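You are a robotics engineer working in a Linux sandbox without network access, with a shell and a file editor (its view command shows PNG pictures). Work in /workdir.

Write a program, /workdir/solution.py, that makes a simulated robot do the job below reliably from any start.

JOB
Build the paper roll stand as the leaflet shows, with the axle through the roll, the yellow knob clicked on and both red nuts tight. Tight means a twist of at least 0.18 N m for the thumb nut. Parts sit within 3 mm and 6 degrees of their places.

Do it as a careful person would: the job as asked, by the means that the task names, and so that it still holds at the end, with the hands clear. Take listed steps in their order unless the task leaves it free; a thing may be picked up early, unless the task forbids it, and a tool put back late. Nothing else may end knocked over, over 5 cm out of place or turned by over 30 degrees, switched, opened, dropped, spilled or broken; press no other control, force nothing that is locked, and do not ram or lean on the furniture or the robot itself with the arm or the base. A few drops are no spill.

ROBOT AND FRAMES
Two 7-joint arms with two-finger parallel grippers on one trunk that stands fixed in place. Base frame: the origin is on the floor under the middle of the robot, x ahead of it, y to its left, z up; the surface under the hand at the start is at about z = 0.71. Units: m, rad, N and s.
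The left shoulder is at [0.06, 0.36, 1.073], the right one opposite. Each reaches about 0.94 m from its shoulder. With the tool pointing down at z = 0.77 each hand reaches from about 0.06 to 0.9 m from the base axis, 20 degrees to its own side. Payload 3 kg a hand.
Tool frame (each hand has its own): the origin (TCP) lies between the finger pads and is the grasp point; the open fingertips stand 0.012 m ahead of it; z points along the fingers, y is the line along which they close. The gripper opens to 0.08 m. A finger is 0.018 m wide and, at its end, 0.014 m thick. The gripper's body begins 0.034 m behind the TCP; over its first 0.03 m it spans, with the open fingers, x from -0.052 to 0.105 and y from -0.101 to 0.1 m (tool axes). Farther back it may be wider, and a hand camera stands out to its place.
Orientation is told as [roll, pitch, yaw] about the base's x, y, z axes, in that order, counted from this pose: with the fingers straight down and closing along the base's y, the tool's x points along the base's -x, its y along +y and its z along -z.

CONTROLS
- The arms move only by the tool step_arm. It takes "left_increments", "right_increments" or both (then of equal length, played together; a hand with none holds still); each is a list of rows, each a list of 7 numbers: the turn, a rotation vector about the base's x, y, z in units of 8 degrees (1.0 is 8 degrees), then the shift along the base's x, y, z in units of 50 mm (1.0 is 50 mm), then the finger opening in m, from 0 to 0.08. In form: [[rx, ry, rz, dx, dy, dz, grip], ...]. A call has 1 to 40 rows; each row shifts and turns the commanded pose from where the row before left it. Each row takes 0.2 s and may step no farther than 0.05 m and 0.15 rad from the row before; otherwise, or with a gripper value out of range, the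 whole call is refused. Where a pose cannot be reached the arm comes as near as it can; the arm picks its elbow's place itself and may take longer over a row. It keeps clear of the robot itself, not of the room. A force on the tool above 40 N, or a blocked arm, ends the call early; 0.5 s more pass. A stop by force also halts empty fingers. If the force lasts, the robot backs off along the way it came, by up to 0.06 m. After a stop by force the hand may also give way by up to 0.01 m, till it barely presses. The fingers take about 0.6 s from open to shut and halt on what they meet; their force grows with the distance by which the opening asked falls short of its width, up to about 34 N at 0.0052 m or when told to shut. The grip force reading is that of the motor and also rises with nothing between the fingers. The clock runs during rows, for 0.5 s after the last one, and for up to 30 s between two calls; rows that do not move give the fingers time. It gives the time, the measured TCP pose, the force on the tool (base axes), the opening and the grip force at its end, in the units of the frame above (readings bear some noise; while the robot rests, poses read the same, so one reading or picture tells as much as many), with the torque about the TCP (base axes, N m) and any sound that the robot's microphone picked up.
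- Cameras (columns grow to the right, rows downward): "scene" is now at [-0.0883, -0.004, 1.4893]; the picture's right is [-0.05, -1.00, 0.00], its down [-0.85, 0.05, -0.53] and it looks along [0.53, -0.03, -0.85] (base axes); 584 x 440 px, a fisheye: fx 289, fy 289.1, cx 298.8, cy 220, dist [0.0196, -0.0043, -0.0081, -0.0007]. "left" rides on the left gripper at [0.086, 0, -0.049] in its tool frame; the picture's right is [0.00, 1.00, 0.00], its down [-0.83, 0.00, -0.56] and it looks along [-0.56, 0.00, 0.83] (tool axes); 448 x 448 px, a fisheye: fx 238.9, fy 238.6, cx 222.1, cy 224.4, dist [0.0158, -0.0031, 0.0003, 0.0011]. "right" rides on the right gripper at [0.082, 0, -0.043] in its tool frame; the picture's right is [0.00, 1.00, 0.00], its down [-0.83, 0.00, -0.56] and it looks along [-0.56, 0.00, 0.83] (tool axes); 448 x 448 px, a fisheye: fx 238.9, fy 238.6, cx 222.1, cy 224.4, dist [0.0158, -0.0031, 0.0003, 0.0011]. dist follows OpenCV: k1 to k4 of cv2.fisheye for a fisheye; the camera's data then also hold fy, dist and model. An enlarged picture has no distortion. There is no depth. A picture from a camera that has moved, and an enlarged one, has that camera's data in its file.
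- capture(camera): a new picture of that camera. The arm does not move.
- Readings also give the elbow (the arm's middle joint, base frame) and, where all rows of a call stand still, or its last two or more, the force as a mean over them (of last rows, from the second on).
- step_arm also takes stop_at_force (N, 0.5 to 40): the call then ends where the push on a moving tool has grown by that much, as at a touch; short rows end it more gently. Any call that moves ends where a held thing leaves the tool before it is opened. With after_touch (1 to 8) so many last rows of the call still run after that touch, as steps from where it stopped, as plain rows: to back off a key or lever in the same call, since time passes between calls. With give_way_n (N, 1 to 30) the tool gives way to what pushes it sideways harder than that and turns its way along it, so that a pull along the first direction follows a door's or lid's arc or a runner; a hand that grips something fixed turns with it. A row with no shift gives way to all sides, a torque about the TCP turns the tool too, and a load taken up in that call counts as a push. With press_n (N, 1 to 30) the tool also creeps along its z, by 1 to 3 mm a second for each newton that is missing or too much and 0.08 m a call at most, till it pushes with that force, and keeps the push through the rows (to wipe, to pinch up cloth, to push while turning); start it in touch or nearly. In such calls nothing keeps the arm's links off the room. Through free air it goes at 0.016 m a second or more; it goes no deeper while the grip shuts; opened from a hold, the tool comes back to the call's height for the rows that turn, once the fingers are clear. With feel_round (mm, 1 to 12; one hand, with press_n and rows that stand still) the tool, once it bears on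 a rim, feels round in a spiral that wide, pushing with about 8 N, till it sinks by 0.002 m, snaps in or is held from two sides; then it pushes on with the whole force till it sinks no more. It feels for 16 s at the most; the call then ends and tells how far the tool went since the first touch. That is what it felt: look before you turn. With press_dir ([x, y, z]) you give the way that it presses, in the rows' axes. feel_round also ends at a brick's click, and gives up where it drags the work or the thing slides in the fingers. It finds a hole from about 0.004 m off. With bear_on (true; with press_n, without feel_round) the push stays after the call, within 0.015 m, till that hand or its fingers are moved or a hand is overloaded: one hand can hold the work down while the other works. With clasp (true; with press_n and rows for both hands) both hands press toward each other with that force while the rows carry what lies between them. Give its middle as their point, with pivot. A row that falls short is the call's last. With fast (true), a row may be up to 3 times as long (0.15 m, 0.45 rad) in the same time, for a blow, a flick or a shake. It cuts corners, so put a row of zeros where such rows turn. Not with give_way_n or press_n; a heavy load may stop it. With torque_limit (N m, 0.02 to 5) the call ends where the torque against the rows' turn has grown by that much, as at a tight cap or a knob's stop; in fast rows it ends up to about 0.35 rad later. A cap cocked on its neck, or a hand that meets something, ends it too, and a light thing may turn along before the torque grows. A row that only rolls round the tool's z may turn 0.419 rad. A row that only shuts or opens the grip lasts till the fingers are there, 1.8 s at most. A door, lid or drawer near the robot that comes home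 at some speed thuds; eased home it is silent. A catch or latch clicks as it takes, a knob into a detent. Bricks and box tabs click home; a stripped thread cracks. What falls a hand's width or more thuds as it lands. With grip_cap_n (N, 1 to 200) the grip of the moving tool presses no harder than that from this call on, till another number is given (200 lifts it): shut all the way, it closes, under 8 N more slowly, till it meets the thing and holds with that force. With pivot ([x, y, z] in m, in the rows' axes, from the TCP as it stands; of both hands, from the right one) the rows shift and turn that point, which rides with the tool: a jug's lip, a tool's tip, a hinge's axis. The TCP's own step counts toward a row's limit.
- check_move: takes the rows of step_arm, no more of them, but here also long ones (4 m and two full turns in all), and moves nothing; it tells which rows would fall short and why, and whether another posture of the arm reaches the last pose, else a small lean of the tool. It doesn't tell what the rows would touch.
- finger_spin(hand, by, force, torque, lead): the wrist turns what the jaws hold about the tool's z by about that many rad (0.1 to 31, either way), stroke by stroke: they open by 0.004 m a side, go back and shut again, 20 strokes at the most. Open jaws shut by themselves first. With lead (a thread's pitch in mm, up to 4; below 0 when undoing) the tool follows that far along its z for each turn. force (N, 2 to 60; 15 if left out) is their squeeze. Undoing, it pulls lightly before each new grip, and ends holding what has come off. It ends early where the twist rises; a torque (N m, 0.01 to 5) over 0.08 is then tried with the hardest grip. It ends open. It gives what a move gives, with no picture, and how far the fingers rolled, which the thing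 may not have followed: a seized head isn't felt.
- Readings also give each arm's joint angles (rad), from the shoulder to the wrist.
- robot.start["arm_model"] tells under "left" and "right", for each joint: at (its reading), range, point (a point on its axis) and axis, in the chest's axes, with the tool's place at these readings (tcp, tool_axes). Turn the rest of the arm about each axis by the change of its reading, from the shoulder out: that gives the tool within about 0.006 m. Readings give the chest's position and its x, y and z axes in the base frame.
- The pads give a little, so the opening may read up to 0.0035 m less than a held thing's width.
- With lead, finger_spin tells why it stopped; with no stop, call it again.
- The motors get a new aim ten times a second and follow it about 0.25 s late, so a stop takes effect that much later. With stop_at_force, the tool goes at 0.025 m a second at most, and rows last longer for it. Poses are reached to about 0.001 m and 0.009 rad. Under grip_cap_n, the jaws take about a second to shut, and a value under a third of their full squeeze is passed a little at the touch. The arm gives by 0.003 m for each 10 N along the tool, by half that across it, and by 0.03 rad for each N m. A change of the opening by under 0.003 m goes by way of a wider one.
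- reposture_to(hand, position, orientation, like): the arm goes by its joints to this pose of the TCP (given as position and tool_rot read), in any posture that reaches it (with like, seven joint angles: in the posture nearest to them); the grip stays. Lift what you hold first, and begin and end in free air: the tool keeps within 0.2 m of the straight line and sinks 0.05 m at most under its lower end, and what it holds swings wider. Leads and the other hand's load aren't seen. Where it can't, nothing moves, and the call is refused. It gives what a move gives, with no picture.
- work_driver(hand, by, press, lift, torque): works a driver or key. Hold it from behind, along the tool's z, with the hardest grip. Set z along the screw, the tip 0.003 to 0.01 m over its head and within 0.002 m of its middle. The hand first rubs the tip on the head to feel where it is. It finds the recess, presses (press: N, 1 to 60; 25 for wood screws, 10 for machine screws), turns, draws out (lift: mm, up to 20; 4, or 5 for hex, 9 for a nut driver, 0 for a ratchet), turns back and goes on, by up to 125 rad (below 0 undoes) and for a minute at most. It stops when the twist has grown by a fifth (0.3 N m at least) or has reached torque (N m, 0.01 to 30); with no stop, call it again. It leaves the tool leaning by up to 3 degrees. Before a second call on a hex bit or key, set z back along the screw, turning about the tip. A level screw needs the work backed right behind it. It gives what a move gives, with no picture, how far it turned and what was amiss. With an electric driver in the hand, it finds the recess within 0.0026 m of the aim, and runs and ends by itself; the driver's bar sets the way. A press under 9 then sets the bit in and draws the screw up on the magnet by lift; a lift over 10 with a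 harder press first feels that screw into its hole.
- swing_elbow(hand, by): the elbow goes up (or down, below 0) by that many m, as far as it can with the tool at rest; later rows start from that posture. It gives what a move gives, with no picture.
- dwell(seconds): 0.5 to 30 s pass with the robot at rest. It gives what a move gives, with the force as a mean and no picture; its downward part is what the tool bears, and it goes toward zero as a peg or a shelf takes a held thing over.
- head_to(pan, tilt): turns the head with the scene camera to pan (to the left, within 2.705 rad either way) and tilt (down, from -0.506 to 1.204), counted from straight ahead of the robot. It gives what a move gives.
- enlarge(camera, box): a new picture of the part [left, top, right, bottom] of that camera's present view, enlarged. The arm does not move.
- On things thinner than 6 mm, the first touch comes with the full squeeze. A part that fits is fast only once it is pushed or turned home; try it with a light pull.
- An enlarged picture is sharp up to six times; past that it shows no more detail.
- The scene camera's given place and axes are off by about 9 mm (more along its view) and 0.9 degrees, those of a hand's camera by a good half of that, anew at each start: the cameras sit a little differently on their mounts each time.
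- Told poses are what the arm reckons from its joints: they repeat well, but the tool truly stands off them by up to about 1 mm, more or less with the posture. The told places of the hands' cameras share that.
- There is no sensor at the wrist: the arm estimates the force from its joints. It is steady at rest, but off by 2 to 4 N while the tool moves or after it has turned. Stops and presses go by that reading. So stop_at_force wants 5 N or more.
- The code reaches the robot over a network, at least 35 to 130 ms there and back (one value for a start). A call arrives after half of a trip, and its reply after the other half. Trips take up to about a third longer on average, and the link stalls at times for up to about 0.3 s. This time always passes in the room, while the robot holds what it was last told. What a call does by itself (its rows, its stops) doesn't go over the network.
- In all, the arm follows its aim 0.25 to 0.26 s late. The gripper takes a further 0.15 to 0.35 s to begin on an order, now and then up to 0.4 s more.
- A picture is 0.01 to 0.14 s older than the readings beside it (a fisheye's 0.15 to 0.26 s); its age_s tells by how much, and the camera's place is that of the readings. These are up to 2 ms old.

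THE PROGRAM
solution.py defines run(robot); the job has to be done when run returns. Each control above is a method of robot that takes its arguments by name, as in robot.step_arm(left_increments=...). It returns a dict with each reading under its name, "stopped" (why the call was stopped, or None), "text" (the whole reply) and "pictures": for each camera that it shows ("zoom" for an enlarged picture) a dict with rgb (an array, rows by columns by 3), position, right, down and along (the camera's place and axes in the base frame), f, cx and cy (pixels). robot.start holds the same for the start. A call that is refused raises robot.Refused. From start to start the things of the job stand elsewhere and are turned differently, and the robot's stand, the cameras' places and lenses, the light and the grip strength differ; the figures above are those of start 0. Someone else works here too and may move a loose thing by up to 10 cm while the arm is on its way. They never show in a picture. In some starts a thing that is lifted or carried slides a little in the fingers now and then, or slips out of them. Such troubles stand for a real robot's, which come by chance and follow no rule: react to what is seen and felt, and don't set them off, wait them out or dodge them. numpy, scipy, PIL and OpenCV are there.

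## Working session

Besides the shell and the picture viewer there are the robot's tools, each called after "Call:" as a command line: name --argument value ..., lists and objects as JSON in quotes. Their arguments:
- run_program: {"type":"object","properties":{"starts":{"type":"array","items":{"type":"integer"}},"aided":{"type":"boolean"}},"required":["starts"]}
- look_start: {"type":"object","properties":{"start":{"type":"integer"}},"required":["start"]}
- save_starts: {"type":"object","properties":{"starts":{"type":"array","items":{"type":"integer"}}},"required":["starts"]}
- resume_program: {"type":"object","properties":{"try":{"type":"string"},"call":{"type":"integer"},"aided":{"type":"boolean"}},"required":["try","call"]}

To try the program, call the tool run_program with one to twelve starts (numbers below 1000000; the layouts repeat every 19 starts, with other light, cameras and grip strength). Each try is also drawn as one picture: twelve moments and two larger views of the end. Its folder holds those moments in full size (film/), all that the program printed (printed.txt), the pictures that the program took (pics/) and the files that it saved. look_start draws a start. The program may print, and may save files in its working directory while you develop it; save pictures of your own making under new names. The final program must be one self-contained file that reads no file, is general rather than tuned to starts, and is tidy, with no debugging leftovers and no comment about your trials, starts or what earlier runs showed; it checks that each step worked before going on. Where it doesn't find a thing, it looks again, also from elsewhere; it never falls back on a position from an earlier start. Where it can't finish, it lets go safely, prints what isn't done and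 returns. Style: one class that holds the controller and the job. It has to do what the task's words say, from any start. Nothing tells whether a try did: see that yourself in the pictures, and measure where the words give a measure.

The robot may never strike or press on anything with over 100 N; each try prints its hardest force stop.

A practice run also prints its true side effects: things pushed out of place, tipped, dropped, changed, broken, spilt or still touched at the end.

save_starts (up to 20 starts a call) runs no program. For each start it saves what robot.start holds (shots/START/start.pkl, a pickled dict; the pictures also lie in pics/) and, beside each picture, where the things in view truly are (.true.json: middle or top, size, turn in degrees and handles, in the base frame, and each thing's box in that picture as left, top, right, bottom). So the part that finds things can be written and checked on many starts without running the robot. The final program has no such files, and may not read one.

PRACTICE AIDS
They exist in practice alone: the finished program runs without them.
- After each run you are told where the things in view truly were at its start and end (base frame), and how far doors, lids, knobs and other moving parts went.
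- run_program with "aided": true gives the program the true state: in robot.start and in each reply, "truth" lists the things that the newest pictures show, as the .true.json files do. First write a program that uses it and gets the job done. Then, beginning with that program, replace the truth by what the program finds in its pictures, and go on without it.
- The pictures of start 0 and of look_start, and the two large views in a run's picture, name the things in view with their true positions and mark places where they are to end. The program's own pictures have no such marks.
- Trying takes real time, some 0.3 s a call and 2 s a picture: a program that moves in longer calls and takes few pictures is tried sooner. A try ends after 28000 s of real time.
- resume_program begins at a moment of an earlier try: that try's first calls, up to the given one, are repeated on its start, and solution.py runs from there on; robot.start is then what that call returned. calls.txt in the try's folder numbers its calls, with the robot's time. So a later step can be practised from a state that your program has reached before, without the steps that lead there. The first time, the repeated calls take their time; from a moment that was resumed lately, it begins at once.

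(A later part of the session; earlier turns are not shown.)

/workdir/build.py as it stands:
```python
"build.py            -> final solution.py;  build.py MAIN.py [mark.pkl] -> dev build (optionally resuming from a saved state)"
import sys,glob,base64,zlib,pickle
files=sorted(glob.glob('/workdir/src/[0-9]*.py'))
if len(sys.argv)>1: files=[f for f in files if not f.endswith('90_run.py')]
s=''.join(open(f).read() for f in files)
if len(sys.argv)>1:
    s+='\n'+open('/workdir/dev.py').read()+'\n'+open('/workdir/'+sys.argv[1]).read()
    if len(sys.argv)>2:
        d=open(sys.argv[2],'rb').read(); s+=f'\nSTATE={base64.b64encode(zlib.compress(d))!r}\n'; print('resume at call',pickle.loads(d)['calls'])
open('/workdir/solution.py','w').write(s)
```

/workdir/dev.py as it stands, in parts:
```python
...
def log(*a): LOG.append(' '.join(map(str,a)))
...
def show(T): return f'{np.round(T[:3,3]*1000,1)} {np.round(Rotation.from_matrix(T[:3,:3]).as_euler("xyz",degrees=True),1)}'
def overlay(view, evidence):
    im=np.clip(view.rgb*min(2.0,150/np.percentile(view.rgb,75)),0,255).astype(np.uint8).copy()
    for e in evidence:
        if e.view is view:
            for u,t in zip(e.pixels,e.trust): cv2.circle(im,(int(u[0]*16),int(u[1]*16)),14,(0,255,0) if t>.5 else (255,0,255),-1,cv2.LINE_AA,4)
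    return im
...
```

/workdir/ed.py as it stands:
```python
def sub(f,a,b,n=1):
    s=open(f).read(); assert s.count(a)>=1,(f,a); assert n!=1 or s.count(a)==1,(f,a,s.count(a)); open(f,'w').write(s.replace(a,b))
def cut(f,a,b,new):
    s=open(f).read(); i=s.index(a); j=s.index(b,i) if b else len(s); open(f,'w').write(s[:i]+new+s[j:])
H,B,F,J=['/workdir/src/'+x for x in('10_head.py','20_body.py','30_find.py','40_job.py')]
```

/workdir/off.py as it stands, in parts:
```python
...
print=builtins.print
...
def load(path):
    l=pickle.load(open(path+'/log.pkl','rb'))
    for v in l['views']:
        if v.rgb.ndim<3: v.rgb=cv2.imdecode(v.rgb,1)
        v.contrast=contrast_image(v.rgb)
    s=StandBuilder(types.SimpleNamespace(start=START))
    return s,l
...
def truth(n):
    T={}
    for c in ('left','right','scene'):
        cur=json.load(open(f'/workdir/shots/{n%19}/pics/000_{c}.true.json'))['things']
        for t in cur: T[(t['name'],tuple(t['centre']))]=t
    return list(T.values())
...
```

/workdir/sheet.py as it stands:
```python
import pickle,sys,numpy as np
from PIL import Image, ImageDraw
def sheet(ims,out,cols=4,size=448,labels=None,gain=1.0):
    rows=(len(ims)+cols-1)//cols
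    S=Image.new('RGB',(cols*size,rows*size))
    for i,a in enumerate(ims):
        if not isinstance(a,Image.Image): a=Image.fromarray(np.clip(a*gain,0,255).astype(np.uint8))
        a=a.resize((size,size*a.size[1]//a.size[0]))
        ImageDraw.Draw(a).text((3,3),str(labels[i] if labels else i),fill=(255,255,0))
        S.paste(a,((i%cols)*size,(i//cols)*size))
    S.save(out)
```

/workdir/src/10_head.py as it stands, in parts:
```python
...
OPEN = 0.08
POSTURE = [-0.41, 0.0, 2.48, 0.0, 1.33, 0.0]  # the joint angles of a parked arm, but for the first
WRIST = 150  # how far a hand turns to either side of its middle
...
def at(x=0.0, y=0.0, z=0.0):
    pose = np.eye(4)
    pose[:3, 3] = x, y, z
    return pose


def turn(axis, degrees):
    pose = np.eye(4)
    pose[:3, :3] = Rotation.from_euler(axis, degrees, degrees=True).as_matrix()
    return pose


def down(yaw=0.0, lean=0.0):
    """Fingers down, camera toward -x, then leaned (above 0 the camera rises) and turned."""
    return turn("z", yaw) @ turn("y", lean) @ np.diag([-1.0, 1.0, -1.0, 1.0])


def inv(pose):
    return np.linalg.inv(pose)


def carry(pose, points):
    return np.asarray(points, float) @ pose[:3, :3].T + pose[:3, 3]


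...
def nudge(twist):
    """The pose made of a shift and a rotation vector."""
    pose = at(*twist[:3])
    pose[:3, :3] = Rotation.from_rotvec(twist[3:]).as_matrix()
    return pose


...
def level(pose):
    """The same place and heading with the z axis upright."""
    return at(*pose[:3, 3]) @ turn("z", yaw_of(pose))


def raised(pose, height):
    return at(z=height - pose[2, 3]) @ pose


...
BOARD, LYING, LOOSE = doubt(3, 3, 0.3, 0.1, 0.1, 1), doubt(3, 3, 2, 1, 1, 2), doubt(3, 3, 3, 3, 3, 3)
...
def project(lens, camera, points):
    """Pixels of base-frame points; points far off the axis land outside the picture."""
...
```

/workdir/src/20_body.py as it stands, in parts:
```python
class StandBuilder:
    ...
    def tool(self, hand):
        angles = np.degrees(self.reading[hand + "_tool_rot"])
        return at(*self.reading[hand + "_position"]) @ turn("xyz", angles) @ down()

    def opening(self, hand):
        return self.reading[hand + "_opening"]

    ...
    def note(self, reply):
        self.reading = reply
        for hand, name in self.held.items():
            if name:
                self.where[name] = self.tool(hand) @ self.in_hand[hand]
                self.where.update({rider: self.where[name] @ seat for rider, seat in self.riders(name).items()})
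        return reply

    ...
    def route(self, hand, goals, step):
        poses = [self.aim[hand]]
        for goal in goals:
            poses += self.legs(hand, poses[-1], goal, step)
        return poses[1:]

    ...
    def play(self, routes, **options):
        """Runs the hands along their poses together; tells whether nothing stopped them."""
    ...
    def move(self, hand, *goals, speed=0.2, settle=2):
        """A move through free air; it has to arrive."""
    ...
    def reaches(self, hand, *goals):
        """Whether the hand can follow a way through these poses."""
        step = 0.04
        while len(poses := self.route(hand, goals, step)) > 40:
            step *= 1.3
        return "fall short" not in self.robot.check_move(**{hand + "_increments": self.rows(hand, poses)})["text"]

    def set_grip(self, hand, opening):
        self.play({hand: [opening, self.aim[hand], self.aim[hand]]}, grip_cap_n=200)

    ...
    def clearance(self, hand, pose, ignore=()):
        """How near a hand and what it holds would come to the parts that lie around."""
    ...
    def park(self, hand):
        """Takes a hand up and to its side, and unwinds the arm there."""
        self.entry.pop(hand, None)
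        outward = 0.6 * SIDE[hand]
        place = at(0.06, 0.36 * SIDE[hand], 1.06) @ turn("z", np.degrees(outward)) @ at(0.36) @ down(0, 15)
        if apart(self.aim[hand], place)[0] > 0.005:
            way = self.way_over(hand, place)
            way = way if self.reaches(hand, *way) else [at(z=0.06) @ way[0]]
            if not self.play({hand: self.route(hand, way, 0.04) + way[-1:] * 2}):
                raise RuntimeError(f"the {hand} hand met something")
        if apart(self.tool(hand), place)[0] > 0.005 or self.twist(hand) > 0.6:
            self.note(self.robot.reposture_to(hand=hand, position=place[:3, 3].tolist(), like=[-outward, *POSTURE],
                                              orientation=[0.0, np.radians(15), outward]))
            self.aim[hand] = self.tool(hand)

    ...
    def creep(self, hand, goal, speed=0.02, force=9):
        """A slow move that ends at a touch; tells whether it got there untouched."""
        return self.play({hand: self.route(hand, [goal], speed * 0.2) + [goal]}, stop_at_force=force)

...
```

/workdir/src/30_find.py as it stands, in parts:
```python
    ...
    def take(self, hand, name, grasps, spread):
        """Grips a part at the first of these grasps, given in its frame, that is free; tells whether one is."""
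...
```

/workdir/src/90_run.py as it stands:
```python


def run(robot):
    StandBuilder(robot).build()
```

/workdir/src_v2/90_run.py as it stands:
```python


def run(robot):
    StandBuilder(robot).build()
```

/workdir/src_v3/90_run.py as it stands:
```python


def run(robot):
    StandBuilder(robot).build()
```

View /workdir/tmp/a.png

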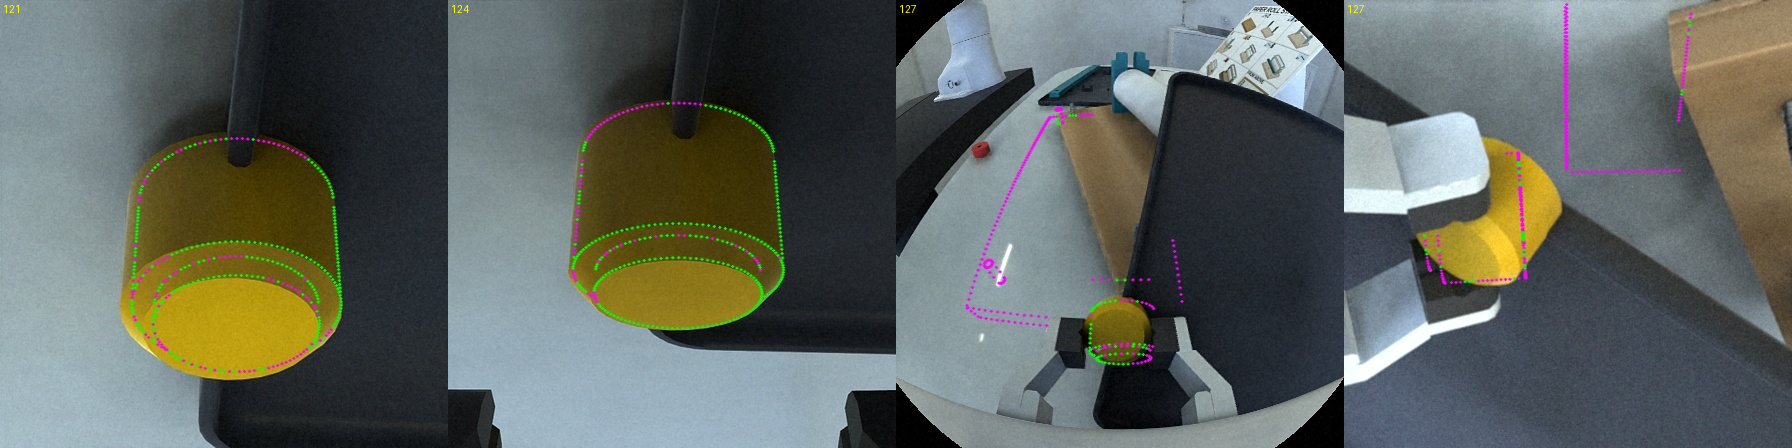

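View /workdir/runs/028_start18/film.png

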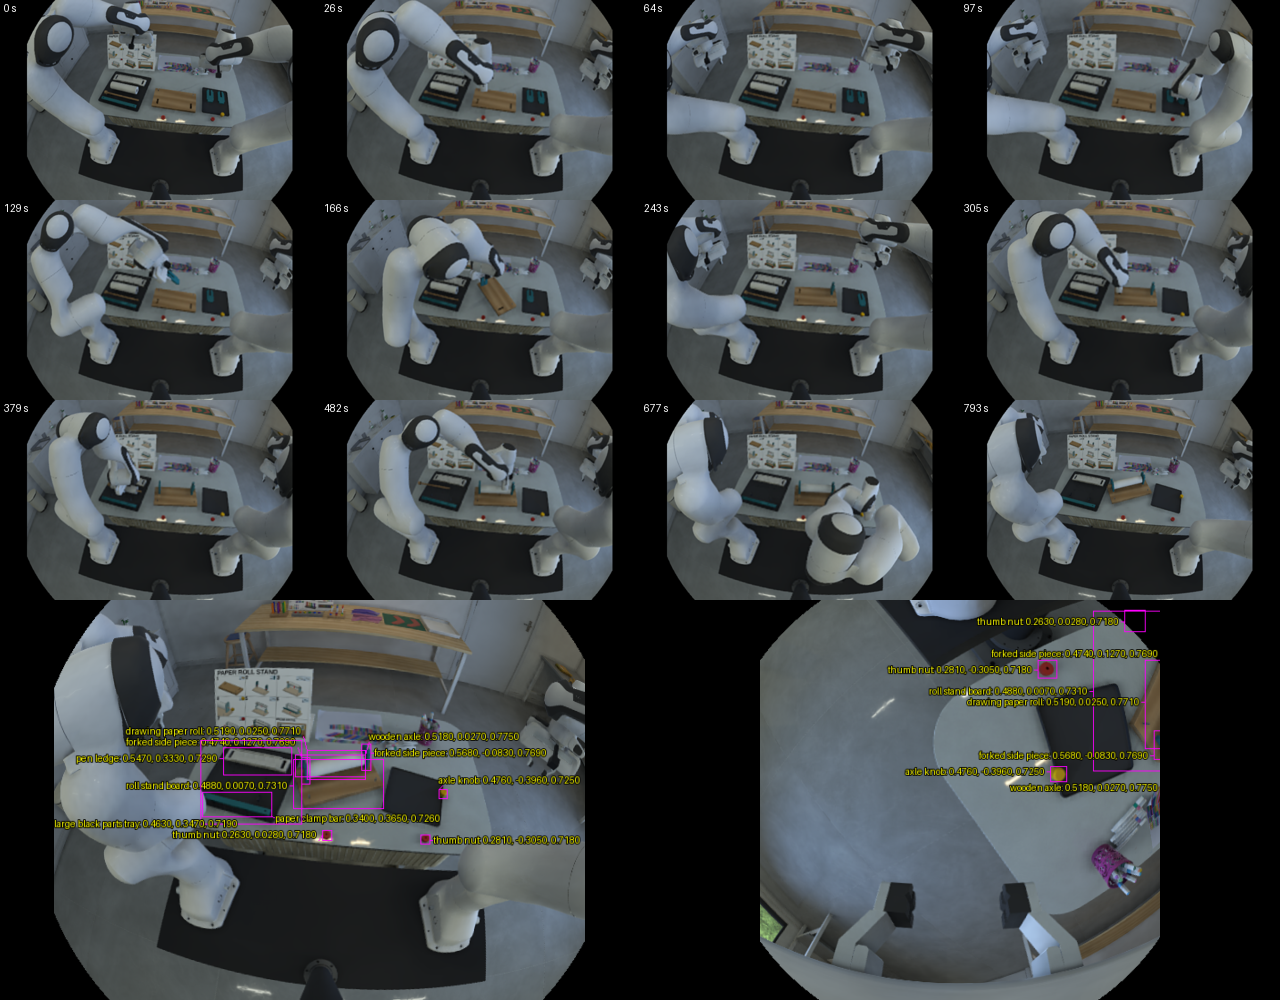

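```bash
cd /workdir && grep -n "knob\|tray" runs/028_start18/log.txt | cut -c1-250 | head -20; cat off.py; python3 -c "
import json
d=json.load(open('shots/18/pics/000_scene.true.json'))
print(d if not isinstance(d,list) else '\n'.join(map(str,d)))" | cut -c1-300 | head -30
```

```text
7: spot small tray view 7 [ 431.  -344.6  708.5] [ 0.   0.  85.6] 0.77*0.9 0.54*0.7 0.54*0.6
8: spot knob view 7 [ 319.  -380.6  710.2] [-0.   0.1 -0. ] 0.82*1.0 0.35*0.0 0.32*0.0
15: spot large tray view 8 [458.  338.2 711. ] [-0.2  0.  81.1] 0.62*1.0 0.54*0.7 0.54*0.6
159:== begin mount_knob ()
161: meas 121-123 #386 knob 0.59/0.68/0.71 [ 0.4 -1.3  4.9] [-0.8 -0.7  0. ]
162: meas 124-126 #388 knob 0.66/0.79/0.82 [-0.4  1.9  1.6] [0.4 0.2 0. ]
165: meas 127-129 #406 knob 0.39/0.40/0.40 [ 0. -0.  0.] [-0.  0.  0.] | board 0.11/0.13/0.12 [ 0.   0.  -0.2] [ 0.  -0.1 -0. ]
166:!! ['mount_knob:1377', 'measure:1681', 'measure:970']
167:>>> Trouble: the knob is not where it was.
169:recover {'left': None, 'right': 'knob'} {'board', 'knob'}
174:recover {'left': None, 'right': 'knob'} {'board', 'knob'}
179:recover {'left': None, 'right': 'knob'} {'board', 'knob'}
184:recover {'left': None, 'right': 'knob'} {'board', 'knob'}
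189:recover {'left': None, 'right': 'knob'} {'board', 'knob'}
194:recover {'left': None, 'right': 'knob'} {'board', 'knob'}
202:>>> Not done: the knob, centring the roll, the ledge, the bar, the right nut, the left nut.
"offline helpers: load source + logs"
import glob,pickle,json,sys,types
exec(''.join(open(f).read() for f in sorted(glob.glob('/workdir/src/[0-9]*.py')))+'\n'+open('/workdir/dev.py').read())
from sheet import sheet
print=builtins.print
START=pickle.load(open('/workdir/shots/0/start.pkl','rb'))
def load(path):
    l=pickle.load(open(path+'/log.pkl','rb'))
    for v in l['views']:
        if v.rgb.ndim<3: v.rgb=cv2.imdecode(v.rgb,1)
        v.contrast=contrast_image(v.rgb)
    s=StandBuilder(types.SimpleNamespace(start=START))
    return s,l
def refit(s,l,n,spreads=None):
    f=l['fits'][n-1]; s.where=dict(f['where']); s.correction=dict(f['corr']); s.mounted=dict(f.get('mounted',{})); s.held=dict(f.get('held',s.held)); s.reading=f.get('reading',s.reading)
    return s.fit([l['views'][i] for i in f['views']],spreads or f['spreads'],*f['a'],**f['k'])
def truth(n):
    T={}
    for c in ('left','right','scene'):
        cur=json.load(open(f'/workdir/shots/{n%19}/pics/000_{c}.true.json'))['things']
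        for t in cur: T[(t['name'],tuple(t['centre']))]=t
    return list(T.values())
def tune(name,make,p,cases,steps=(.6,.3,.15)):
    "coordinate descent on shape parameters; cases = [(run,[fit numbers])]"
    L=[(load('runs/'+r),ns) for r,ns in cases]
    def score(p):
        SHAPES[name].solids=make(**p); tot=0
        for (s,l),ns in L:
            for n in ns:
                refit(s,l,n)
                for e in s.evidence:
                    if e.name.startswith(name): tot+=(e.strength*np.exp(-.5*(e.places/np.maximum(1,.00025*e.scale)[:,None])**2)).max(1)@e.length/e.length.sum()
        return tot
    best=score(p); print(name,round(best,3),p)
    for st in steps:
        for k in p:
            for sg in (1,-1):
                moved=False
                while (sc:=score(q:={**p,k:round(p[k]+sg*st,2)}))>best: best,p,moved=sc,q,True
                if moved: break
        print(name,round(best,3),p)
{'time_s': 0.0, 'things': [{'name': 'roll stand board', 'centre': [0.405, -0.039, 0.731], 'size': [0.3, 0.15, 0.042], 'yaw': 87.0, 'tilt': 0, 'foot_top_z': [0.71, 0.752], 'box': [274, 194, 372, 250]}, {'name': 'forked side piece', 'centre': [0.471, -0.302, 0.72], 'size': [0.012, 0.054, 0.109], 'yaw'
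```

```bash
cd /workdir && cat > tmp/x.py <<'E'
exec(open('off.py').read())
for n in range(19):
    T=truth(n)
    tr=[t for t in T if 'small' in t['name']]
    sm=[t for t in T if t['name'] in('axle knob','thumb nut')]
    out=[]
    for t in sm:
        out.append(f"{t['name'][-4:]} {t['centre']}")
    print(n,[(t['centre'],t['yaw'],t['size']) for t in tr],out)
s,l=load('runs/028_start18')
print(show(l['where']['small tray']))
v=l['views'][7]
p=project(v.lens,v.told@l['corr']['right'],np.array([[.319,-.3806,.72]]))[0].astype(int); print(p)
im=overlay(v,[])[max(p[1]-50,0):p[1]+50,max(p[0]-50,0):p[0]+50]
ims=[cv2.resize(im,(448,448),interpolation=cv2.INTER_CUBIC)]
for f in (121,):
    pass
for i in range(8,30):
    v=l['views'][i]
    if v.hand=='right':
        p=project(v.lens,v.told@l['corr']['right'],np.array([[.319,-.3806,.72]]))[0].astype(int)
        if (p>10).all() and (p<438).all(): ims.append(overlay(v,[])); print(i)
sheet(ims[:4],'tmp/a.png',4,448,list('abcd'))
E
python3 tmp/x.py
```

```text
0 [([0.408, -0.324, 0.715], -99.0, [0.21, 0.22, 0.011])] [' nut [0.34, -0.158, 0.718]', ' nut [0.489, -0.214, 0.718]', 'knob [0.421, -0.204, 0.72]']
1 [([0.542, -0.196, 0.715], -92.0, [0.21, 0.22, 0.011])] [' nut [0.425, 0.128, 0.718]', ' nut [0.56, -0.351, 0.718]', 'knob [0.375, -0.217, 0.72]']
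2 [([0.578, -0.281, 0.715], -90.0, [0.21, 0.22, 0.011])] [' nut [0.453, 0.084, 0.718]', ' nut [0.426, -0.36, 0.718]', 'knob [0.437, -0.301, 0.72]']
3 [([0.436, -0.212, 0.715], -82.0, [0.21, 0.22, 0.011])] [' nut [0.361, -0.295, 0.722]', ' nut [0.276, -0.119, 0.718]', 'knob [0.254, -0.191, 0.72]']
4 [] [' nut [0.267, -0.275, 0.718]', ' nut [0.428, -0.445, 0.718]', 'knob [0.277, -0.146, 0.72]']
5 [([0.473, -0.373, 0.715], -75.0, [0.21, 0.22, 0.011])] [' nut [0.371, -0.519, 0.718]', ' nut [0.351, -0.183, 0.718]', 'knob [0.427, -0.543, 0.72]']
6 [] [' nut [0.388, 0.042, 0.718]', ' nut [0.336, -0.203, 0.718]', 'knob [0.351, -0.062, 0.72]']
7 [([0.493, -0.295, 0.715], -81.0, [0.21, 0.22, 0.011])] [' nut [0.404, -0.326, 0.722]', ' nut [0.328, -0.275, 0.718]', 'knob [0.311, 0.004, 0.72]']
8 [] [' nut [0.306, -0.358, 0.718]', ' nut [0.335, -0.265, 0.718]', 'knob [0.308, -0.417, 0.72]']
9 [] [' nut [0.377, -0.191, 0.718]', ' nut [0.475, -0.161, 0.718]', 'knob [0.451, -0.221, 0.72]']
10 [([0.534, -0.34, 0.715], -89.0, [0.21, 0.22, 0.011])] [' nut [0.384, -0.221, 0.718]', ' nut [0.561, -0.48, 0.718]', 'knob [0.445, -0.351, 0.724]']
11 [([0.688, -0.339, 0.715], -85.0, [0.21, 0.22, 0.011])] [' nut [0.677, -0.162, 0.718]', ' nut [0.557, -0.184, 0.718]', 'knob [0.602, -0.405, 0.724]']
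12 [([0.619, -0.267, 0.715], -91.0, [0.21, 0.22, 0.011])] [' nut [0.486, -0.412, 0.718]', ' nut [0.6, -0.452, 0.718]', 'knob [0.57, -0.327, 0.724]']
13 [] [' nut [0.415, -0.183, 0.718]', ' nut [0.256, -0.181, 0.718]', 'knob [0.327, -0.197, 0.72]']
14 [([0.465, -0.2, 0.715], -90.0, [0.21, 0.22, 0.011])] [' nut [0.318, 0.202, 0.718]', ' nut [0.515, -0.349, 0.718]', 'knob [0.363, -0.042, 0.72]']
15 [([0.55, -0.244, 0.715], -90.0, [0.21, 0.22, 0.011])] [' nut [0.416, 0.047, 0.718]', ' nut [0.559, -0.398, 0.718]', 'knob [0.489, -0.404, 0.72]']
16 [([0.541, -0.339, 0.715], -92.0, [0.21, 0.22, 0.011])] [' nut [0.415, -0.314, 0.718]', ' nut [0.453, -0.157, 0.718]', 'knob [0.524, -0.167, 0.72]']
17 [([0.56, -0.362, 0.715], -88.0, [0.21, 0.22, 0.011])] [' nut [0.403, -0.254, 0.718]', ' nut [0.472, -0.145, 0.718]', 'knob [0.424, -0.009, 0.72]']
18 [([0.431, -0.344, 0.715], -94.0, [0.21, 0.22, 0.011])] [' nut [0.263, 0.028, 0.718]', ' nut [0.281, -0.305, 0.718]', 'knob [0.32, -0.38, 0.725]']
[ 431.  -344.6  708.5] [ 0.   0.  85.6]
[209 131]
26
```

View /workdir/tmp/a.png

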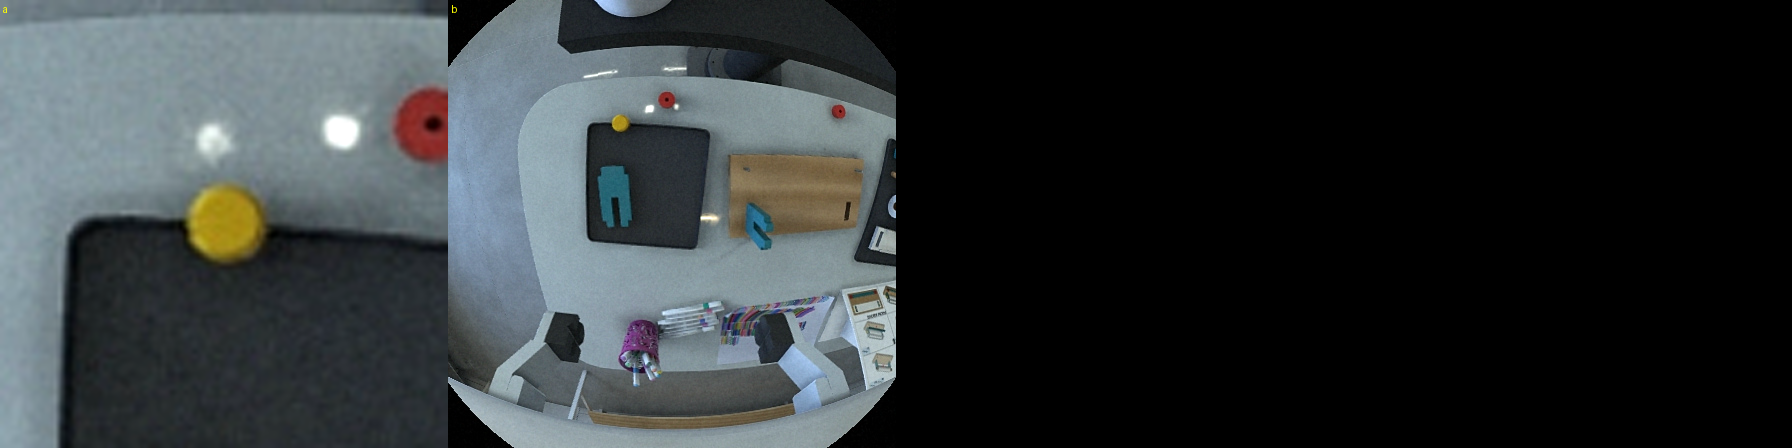

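```bash
cd /workdir && cp -r src src_v4 && python3 - <<'E'
from ed import *
sub(B,"like=[-outward, *POSTURE],","like=POSTURE,")
sub(H,"POSTURE = [-0.41, 0.0, 2.48, 0.0, 1.33, 0.0]  # the joint angles of a parked arm, but for the first","POSTURE = [-0.6, -0.41, 0.0, 2.48, 0.0, 1.33, 0.0]  # the joint angles of a parked arm")
E
cat > t_pry.py <<'E'
def main(s):
    h='right'
    def st(tag):
        r=s.reading; log(tag,show(s.tool(h)),'F',np.array(r[h+'_contact_force']),'T',np.array(r[h+'_wrist_torque']),'o',s.opening(h),np.array(r[h+'_joint angles']),r.get('heard'),[(t['name'][:9],t['centre'],t['tilt']) for t in r.get('truth',[]) if 'knob' in t['name'] or 'small' in t['name']])
    tray=s.where['small tray']; k=s.where['knob']=raised(level(s.where['knob']),0.7145)
    o=carry(inv(tray),k[:3,3]); log('offset',o*1000)
    inward=np.array([1.,0,0]); ax=np.cross([0,0,1],inward)
    grasps=[inv(k)@at(*k[:3,3])@at(z=0.016)@down(y) for y in (86,-94)]
    s.take(h,'knob',grasps,LYING); st('taken')
    s.note(s.robot.capture(camera=h)); st('cap')
    piv=s.where['knob'][:3,3]+inward*0.014; a0=s.aim[h]
    for ang in range(4,41,4):
        goal=at(*piv)@at(z=0.0002*ang)@nudge(np.r_[0,0,0,ax*np.radians(ang)])@at(*-piv)@a0
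        ok=s.play({h:s.route(h,[goal],0.01)+[goal]*2}); s.note(s.robot.capture(camera=h)); st(f'tilt {ang} {ok}')
        if abs(s.reading[h+'_wrist_torque'][1])>2.5: break
    s.move(h,at(z=0.02)@s.aim[h],speed=0.05); s.note(s.robot.capture(camera=h)); st('up')
    s.robot.capture(camera='scene')
E
python3 build.py t_pry.py runs/028_start18/mark_1.pkl
```

```text
resume at call 39
```

Call:
resume_program --try "028_start18" --call 39 --aided true

```text
start 18: the program ran to its end; ended at 120 s after 16 calls; force stops 0; side effects: roll knob is still touched; picture: runs/029_start18/film.png
truly, at the start (base frame, m): roll stand board middle [0.405, -0.039, 0.731], turned 87.0 degrees; forked side piece middle [0.471, -0.302, 0.72], turned 9.0 degrees; forked side piece middle [0.468, -0.392, 0.72], turned 10.0 degrees; wooden axle middle [0.39, 0.349, 0.729], turned 171.0 degrees; drawing paper roll middle [0.457, 0.339, 0.742], turned 171.0 degrees; pen ledge middle [0.547, 0.325, 0.729], turned -99.0 degrees; paper clamp bar middle [0.341, 0.357, 0.726], turned -99.0 degrees; thumb nut middle [0.263, 0.028, 0.718], turned 34.0 degrees; thumb nut middle [0.281, -0.305, 0.718], turned 98.0 degrees; axle knob middle [0.32, -0.38, 0.725], turned 176.0 degrees; small black parts tray middle [0.431, -0.344, 0.715], turned -94.0 degrees; pine green marker cap middle [0.737, -0.341, 0.826], turned -74.0 degrees; salmon marker cap middle [0.749, -0.33, 0.829], turned -101.0 degrees; emerald green marker cap middle [0.683, -0.197, 0.716], turned -77.0 degrees; lilac marker cap middle [0.735, -0.381, 0.82], turned 26.0 degrees; yellow marker cap middle [0.762, -0.322, 0.825], turned -96.0 degrees
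truly, at the end (base frame, m): roll stand board middle [0.405, -0.039, 0.731], turned 87.0 degrees; forked side piece middle [0.472, -0.302, 0.72], turned 26.0 degrees; forked side piece middle [0.469, -0.392, 0.72], turned 26.0 degrees; wooden axle middle [0.39, 0.349, 0.729], turned 171.0 degrees; drawing paper roll middle [0.457, 0.339, 0.742], turned 171.0 degrees; pen ledge middle [0.547, 0.325, 0.729], turned -99.0 degrees; paper clamp bar middle [0.341, 0.357, 0.726], turned -99.0 degrees; thumb nut middle [0.263, 0.028, 0.718], turned 34.0 degrees; thumb nut middle [0.281, -0.305, 0.718], turned 98.0 degrees; axle knob middle [0.32, -0.38, 0.725], turned 176.0 degrees; small black parts tray middle [0.432, -0.344, 0.715], turned -94.0 degrees; emerald green marker middle [0.695, -0.251, 0.716], turned -79.0 degrees; emerald green marker cap middle [0.683, -0.197, 0.716], turned -77.0 degrees; rose pink marker middle [0.708, -0.243, 0.716], turned -77.0 degrees; peach marker middle [0.725, -0.261, 0.716], turned -79.0 degrees; rose pink marker cap middle [0.697, -0.189, 0.716], turned -79.0 degrees
Traceback (most recent call last):
  File "solution.py", line 1717, in main
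    s.note(s.robot.capture(camera=h)); st('cap')
    ~~~~~~^^^^^^^^^^^^^^^^^^^^^^^^^^^
  File "solution.py", line 394, in note
    self.where[name] = self.tool(hand) @ self.in_hand[hand]
                       ~~~~~~~~~^^^^^^
  File "solution.py", line 381, in tool
    angles = np.degrees(self.reading[hand + "_tool_rot"])
                        ~~~~~~~~~~~~^^^^^^^^^^^^^^^^^^^^
KeyError: 'right_tool_rot'
```

```bash
cd /workdir && cat runs/029_start18/log.txt | cut -c1-300; sed -i "s/s.note(s.robot.capture(camera=h)); /s.reading={**s.reading,**s.robot.capture(camera=h)}; /g" t_pry.py && python3 build.py t_pry.py runs/028_start18/mark_1.pkl
```

```text
offset [-44.46 108.88   5.95]
 #46 t=105 reposture_to {'hand': 'right'} r [ 356.7 -563.8 1059.9] F[-0.1 -2.3  0. ] T[ 0.16  0.2  -0.21] o38.6[-0.6  -0.4   0.    2.48  0.    1.32  0.  ] 
 meas 1-1 #49 knob 0.83 [0.8 1.1 1.7] [-0.4  0.3 -0. ]
 meas 2-2 #51 knob 0.83 [ 0.2  0.2 -0.2] [ 0.1 -0.  -0. ]
 #53 t=118 step_arm {'stop_at_force': 9} r [ 320.8 -378.8  732.6] F[-2.6 -1.1  1.5] T[ 0.08 -0.37 -0.18] o38.6 
taken [ 320.7 -378.8  732.7] [179.9  -0.3 -93.9] F [-3.5 -0.1  1.5] T [ 0.05 -0.46 -0.22] o 0.0274 [-1.7  -0.79  2.2   2.83  1.88  0.65 -2.78] None [('axle knob', [0.32, -0.38, 0.725], 0), ('small bla', [0.432, -0.344, 0.715], 0)]
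>>> Traceback (most recent call last):
  File "solution.py", line 1717, in main
    s.note(s.robot.capture(camera=h)); st('cap')
    ~~~~~~^^^^^^^^^^^^^^^^^^^^^^^^^^^
  File "solution.py", line 394, in note
    self.where[name] = self.tool(hand) @ self.in_hand[hand]
                       ~~~~~~~~~^^^^^^
  File "solution.py", line 381, in tool
    angles = np.degrees(self.reading[hand + "_tool_rot"])
                        ~~~~~~~~~~~~^^^^^^^^^^^^^^^^^^^^
KeyError: 'right_tool_rot'

resume at call 39
```

Call:
resume_program --try "028_start18" --call 39 --aided true

```text
start 18: the program ran to its end; ended at 131 s after 29 calls; force stops 0; side effects: roll knob is still touched; picture: runs/030_start18/film.png
truly, at the start (base frame, m): roll stand board middle [0.405, -0.039, 0.731], turned 87.0 degrees; forked side piece middle [0.471, -0.302, 0.72], turned 9.0 degrees; forked side piece middle [0.468, -0.392, 0.72], turned 10.0 degrees; wooden axle middle [0.39, 0.349, 0.729], turned 171.0 degrees; drawing paper roll middle [0.457, 0.339, 0.742], turned 171.0 degrees; pen ledge middle [0.547, 0.325, 0.729], turned -99.0 degrees; paper clamp bar middle [0.341, 0.357, 0.726], turned -99.0 degrees; thumb nut middle [0.263, 0.028, 0.718], turned 34.0 degrees; thumb nut middle [0.281, -0.305, 0.718], turned 98.0 degrees; axle knob middle [0.32, -0.38, 0.725], turned 176.0 degrees; small black parts tray middle [0.431, -0.344, 0.715], turned -94.0 degrees; pine green marker cap middle [0.737, -0.341, 0.826], turned -74.0 degrees; salmon marker cap middle [0.749, -0.33, 0.829], turned -101.0 degrees; emerald green marker cap middle [0.683, -0.197, 0.716], turned -77.0 degrees; lilac marker cap middle [0.735, -0.381, 0.82], turned 26.0 degrees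; yellow marker cap middle [0.762, -0.322, 0.825], turned -96.0 degrees
truly, at the end (base frame, m): roll stand board middle [0.405, -0.039, 0.731], turned 87.0 degrees; forked side piece middle [0.466, -0.306, 0.72], turned 19.0 degrees; forked side piece middle [0.46, -0.396, 0.72], turned 19.0 degrees; wooden axle middle [0.39, 0.349, 0.729], turned 171.0 degrees; drawing paper roll middle [0.457, 0.339, 0.742], turned 171.0 degrees; pen ledge middle [0.547, 0.325, 0.729], turned -99.0 degrees; paper clamp bar middle [0.341, 0.357, 0.726], turned -99.0 degrees; thumb nut middle [0.263, 0.028, 0.718], turned 34.0 degrees; thumb nut middle [0.281, -0.305, 0.718], turned 98.0 degrees; axle knob middle [0.313, -0.38, 0.726], turned 174.0 degrees; small black parts tray middle [0.426, -0.347, 0.715], turned -96.0 degrees; emerald green marker middle [0.695, -0.251, 0.716], turned -79.0 degrees; emerald green marker cap middle [0.683, -0.197, 0.716], turned -77.0 degrees; rose pink marker middle [0.708, -0.243, 0.716], turned -77.0 degrees; lilac marker cap middle [0.735, -0.381, 0.82], turned 26.0 degrees; peach marker middle [0.725, -0.261, 0.716], turned -79.0 degrees
Traceback (most recent call last):
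  File "solution.py", line 1704, in run
    try: main(s)
         ~~~~^^^
  File "solution.py", line 1721, in main
    ok=s.play({h:s.route(h,[goal],0.01)+[goal]*2}); s.reading={**s.reading,**s.robot.capture(camera=h)}; st(f'tilt {ang} {ok}')
  File "solution.py", line 451, in play
    raise RuntimeError("a part slipped out of the fingers")
RuntimeError: a part slipped out of the fingers
```

```bash
cd /workdir; cat runs/030_start18/log.txt | cut -c1-330 | grep -v check
```

```text
offset [-44.46 108.88   5.95]
 #46 t=105 reposture_to {'hand': 'right'} r [ 357.3 -563.4 1059.7] F[ 0.4 -2.6 -0.3] T[ 0.16  0.26 -0.22] o38.6[-0.6  -0.4   0.    2.48  0.    1.33  0.  ] 
 meas 1-1 #49 knob 0.84 [0.8 1.3 1.5] [-0.4  0.3 -0. ]
 meas 2-2 #51 knob 0.83 [ 0.4  0.  -0.1] [ 0.1 -0.  -0. ]
 #53 t=118 step_arm {'stop_at_force': 9} r [ 320.6 -378.6  732.2] F[-2.7 -0.7  1.3] T[ 0.05 -0.24 -0.1 ] o38.6 
taken [ 320.5 -378.5  732.3] [180.   -0.4 -94.2] F [-3.4  0.5  1.1] T [-0.03 -0.36 -0.11] o 0.0274 [-1.71 -0.79  2.2   2.83  1.88  0.64 -2.78] None [('axle knob', [0.321, -0.38, 0.725], 0), ('small bla', [0.432, -0.344, 0.715], 0)]
cap [ 320.5 -378.5  732.3] [180.   -0.4 -94.2] F [-3.4  0.5  1.1] T [-0.03 -0.36 -0.11] o 0.0274 [-1.71 -0.79  2.2   2.83  1.88  0.64 -2.78] None [('axle knob', [0.321, -0.38, 0.725], 0), ('small bla', [0.432, -0.344, 0.715], 0)]
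tilt 4 True [ 321.6 -379.1  734.4] [176.5  -0.9 -94.1] F [-2.7 -2.4  1. ] T [ 0.27 -0.46 -0.09] o 0.0274 [-1.72 -0.78  2.19  2.82  1.75  0.65 -2.69] None [('axle knob', [0.321, -0.38, 0.728], 2), ('small bla', [0.432, -0.344, 0.717], 1)]
tilt 8 True [ 322.7 -379.1  736.1] [172.6  -0.9 -94.1] F [-0.7 -2.3  1.7] T [ 0.3  -0.21 -0.28] o 0.0279 [-1.74 -0.78  2.17  2.81  1.61  0.68 -2.6 ] None [('axle knob', [0.322, -0.381, 0.73], 3), ('small bla', [0.433, -0.344, 0.718], 1)]
tilt 12 True [ 323.7 -379.   737.7] [168.9  -1.4 -94. ] F [-2.5 -1.4  2.6] T [ 0.24 -0.51 -0.11] o 0.0286 [-1.74 -0.79  2.15  2.79  1.48  0.72 -2.52] None [('axle knob', [0.323, -0.38, 0.732], 4), ('small bla', [0.433, -0.344, 0.719], 2)]
tilt 16 True [ 325.3 -379.3  739.5] [165.3  -1.4 -93.9] F [-2.6 -2.4  4.3] T [ 0.19 -0.95 -0.36] o 0.0293 [-1.75 -0.8   2.13  2.77  1.37  0.78 -2.46] None [('axle knob', [0.323, -0.38, 0.733], 3), ('small bla', [0.434, -0.344, 0.719], 2)]
tilt 20 True [ 327.  -379.6  741.2] [161.2  -1.5 -93.9] F [-2.  -2.   3.1] T [ 0.11 -0.85 -0.33] o 0.0295 [-1.77 -0.82  2.11  2.73  1.27  0.85 -2.4 ] None [('axle knob', [0.324, -0.381, 0.733], 3), ('small bla', [0.434, -0.345, 0.719], 2)]
tilt 24 True [ 328.3 -379.3  741.5] [156.8  -2.  -93.6] F [-2.3 -0.8  1.7] T [-0.13 -0.6  -0.43] o 0.0293 [-1.79 -0.84  2.1   2.69  1.18  0.92 -2.34] None [('axle knob', [0.324, -0.381, 0.731], 2), ('small bla', [0.434, -0.344, 0.718], 1)]
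 #68 t=131 step_arm {} r [ 331.1 -379.3  746.4] F[-1.4 -0.6  2. ] T[ 0.11 -0.14 -0.03] o0.0 stopped in row 5 (right hand): the held thing left the tool; the commanded pose is now the measured one
>>> Traceback (most recent call last):
  File "solution.py", line 1704, in run
    try: main(s)
         ~~~~^^^
  File "solution.py", line 1721, in main
    ok=s.play({h:s.route(h,[goal],0.01)+[goal]*2}); s.reading={**s.reading,**s.robot.capture(camera=h)}; st(f'tilt {ang} {ok}')
  File "solution.py", line 451, in play
    raise RuntimeError("a part slipped out of the fingers")
RuntimeError: a part slipped out of the fingers
```

```bash
cd /workdir && cat > t_pry.py <<'E'
def main(s):
    h='right'
    def st(tag):
        s.reading={**s.reading,**s.robot.capture(camera=h)}
        r=s.reading; log(tag,show(s.tool(h)),'F',np.array(r[h+'_contact_force']),'T',np.array(r[h+'_wrist_torque']),'o',s.opening(h),'FL',np.array(r['left_contact_force']),r.get('heard'),[(t['name'][:9],t['centre'],t['tilt'],t['yaw']) for t in r.get('truth',[]) if 'knob' in t['name'] or 'small' in t['name']])
    tray=s.where['small tray']; k=s.where['knob']=raised(level(s.where['knob']),0.7145)
    grasps=[inv(k)@at(*k[:3,3])@at(z=0.016)@down(y,-15) for y in (86,)]
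    s.take(h,'knob',grasps,LYING); st('taken')
    s.set_grip('left',0.0)
    K=s.where['knob'][:3,3]
    poses=[at(K[0]+dx,K[1]+dy,0.714+0.016)@down(yaw,-20) for dx,dy in ((.045,.05),(.05,.06),(.05,.075),(.05,.09),(.05,.11)) for yaw in (-94,-110,-75)]
    log([round(s.clearance('left',p)*1000) for p in poses])
    for p in poses:
        if s.clearance('left',p,['small tray','fork1','fork2'])>-0.002 and s.reaches('left',at(0,.1,.12)@p,at(0,.01,.03)@p,p): break
    log('press at',show(p),K)
    s.move('left',at(0,.1,.12)@p,at(0,.01,.03)@p,at(z=.004)@p); s.creep('left',at(z=-.008)@p,0.005,8); st('touch')
    for i in range(14):
        s.play({h:[at(z=0.001)@s.aim[h]]*3}); st(f'pull {i}')
        if s.reading['left_contact_force'][2]>25 or s.reading['right_contact_force'][2]<-25: break
    for ang in [5]*5+[-5]*10+[5]*5:
        g=at(*K)@turn('z',ang)@at(*-K)@s.aim[h]
        s.play({h:[g]*3}); st(f'twist {ang}')
    s.robot.capture(camera='scene')
E
python3 build.py t_pry.py runs/028_start18/mark_1.pkl
```

```text
resume at call 39
```

Call:
resume_program --try "028_start18" --call 39 --aided true

```text
start 18: the program ran to its end; ended at 145 s after 77 calls; force stops 0; side effects: roll small tray is still touched; picture: runs/031_start18/film.png
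truly, at the start (base frame, m): roll stand board middle [0.405, -0.039, 0.731], turned 87.0 degrees; forked side piece middle [0.471, -0.302, 0.72], turned 9.0 degrees; forked side piece middle [0.468, -0.392, 0.72], turned 10.0 degrees; wooden axle middle [0.39, 0.349, 0.729], turned 171.0 degrees; drawing paper roll middle [0.457, 0.339, 0.742], turned 171.0 degrees; pen ledge middle [0.547, 0.325, 0.729], turned -99.0 degrees; paper clamp bar middle [0.341, 0.357, 0.726], turned -99.0 degrees; thumb nut middle [0.263, 0.028, 0.718], turned 34.0 degrees; thumb nut middle [0.281, -0.305, 0.718], turned 98.0 degrees; axle knob middle [0.32, -0.38, 0.725], turned 176.0 degrees; small black parts tray middle [0.431, -0.344, 0.715], turned -94.0 degrees; pine green marker cap middle [0.737, -0.341, 0.826], turned -74.0 degrees; salmon marker cap middle [0.749, -0.33, 0.829], turned -101.0 degrees; emerald green marker cap middle [0.683, -0.197, 0.716], turned -77.0 degrees; lilac marker cap middle [0.735, -0.381, 0.82], turned 26.0 degrees; yellow marker cap middle [0.762, -0.322, 0.825], turned -96.0 degrees
truly, at the end (base frame, m): roll stand board middle [0.405, -0.039, 0.731], turned 87.0 degrees; forked side piece middle [0.472, -0.302, 0.72], turned -4.0 degrees; forked side piece middle [0.469, -0.392, 0.72], turned -4.0 degrees; wooden axle middle [0.39, 0.349, 0.729], turned 171.0 degrees; drawing paper roll middle [0.457, 0.339, 0.742], turned 171.0 degrees; pen ledge middle [0.547, 0.325, 0.729], turned -99.0 degrees; paper clamp bar middle [0.341, 0.357, 0.726], turned -99.0 degrees; thumb nut middle [0.263, 0.028, 0.718], turned 34.0 degrees; thumb nut middle [0.281, -0.305, 0.718], turned 98.0 degrees; axle knob middle [0.32, -0.38, 0.725], turned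 176.0 degrees; small black parts tray middle [0.432, -0.345, 0.715], turned -94.0 degrees; emerald green marker middle [0.695, -0.251, 0.716], turned -79.0 degrees; emerald green marker cap middle [0.683, -0.197, 0.716], turned -77.0 degrees; rose pink marker middle [0.708, -0.243, 0.716], turned -77.0 degrees; rose pink marker cap middle [0.697, -0.189, 0.716], turned -79.0 degrees; peach marker middle [0.725, -0.261, 0.716], turned -79.0 degrees
```

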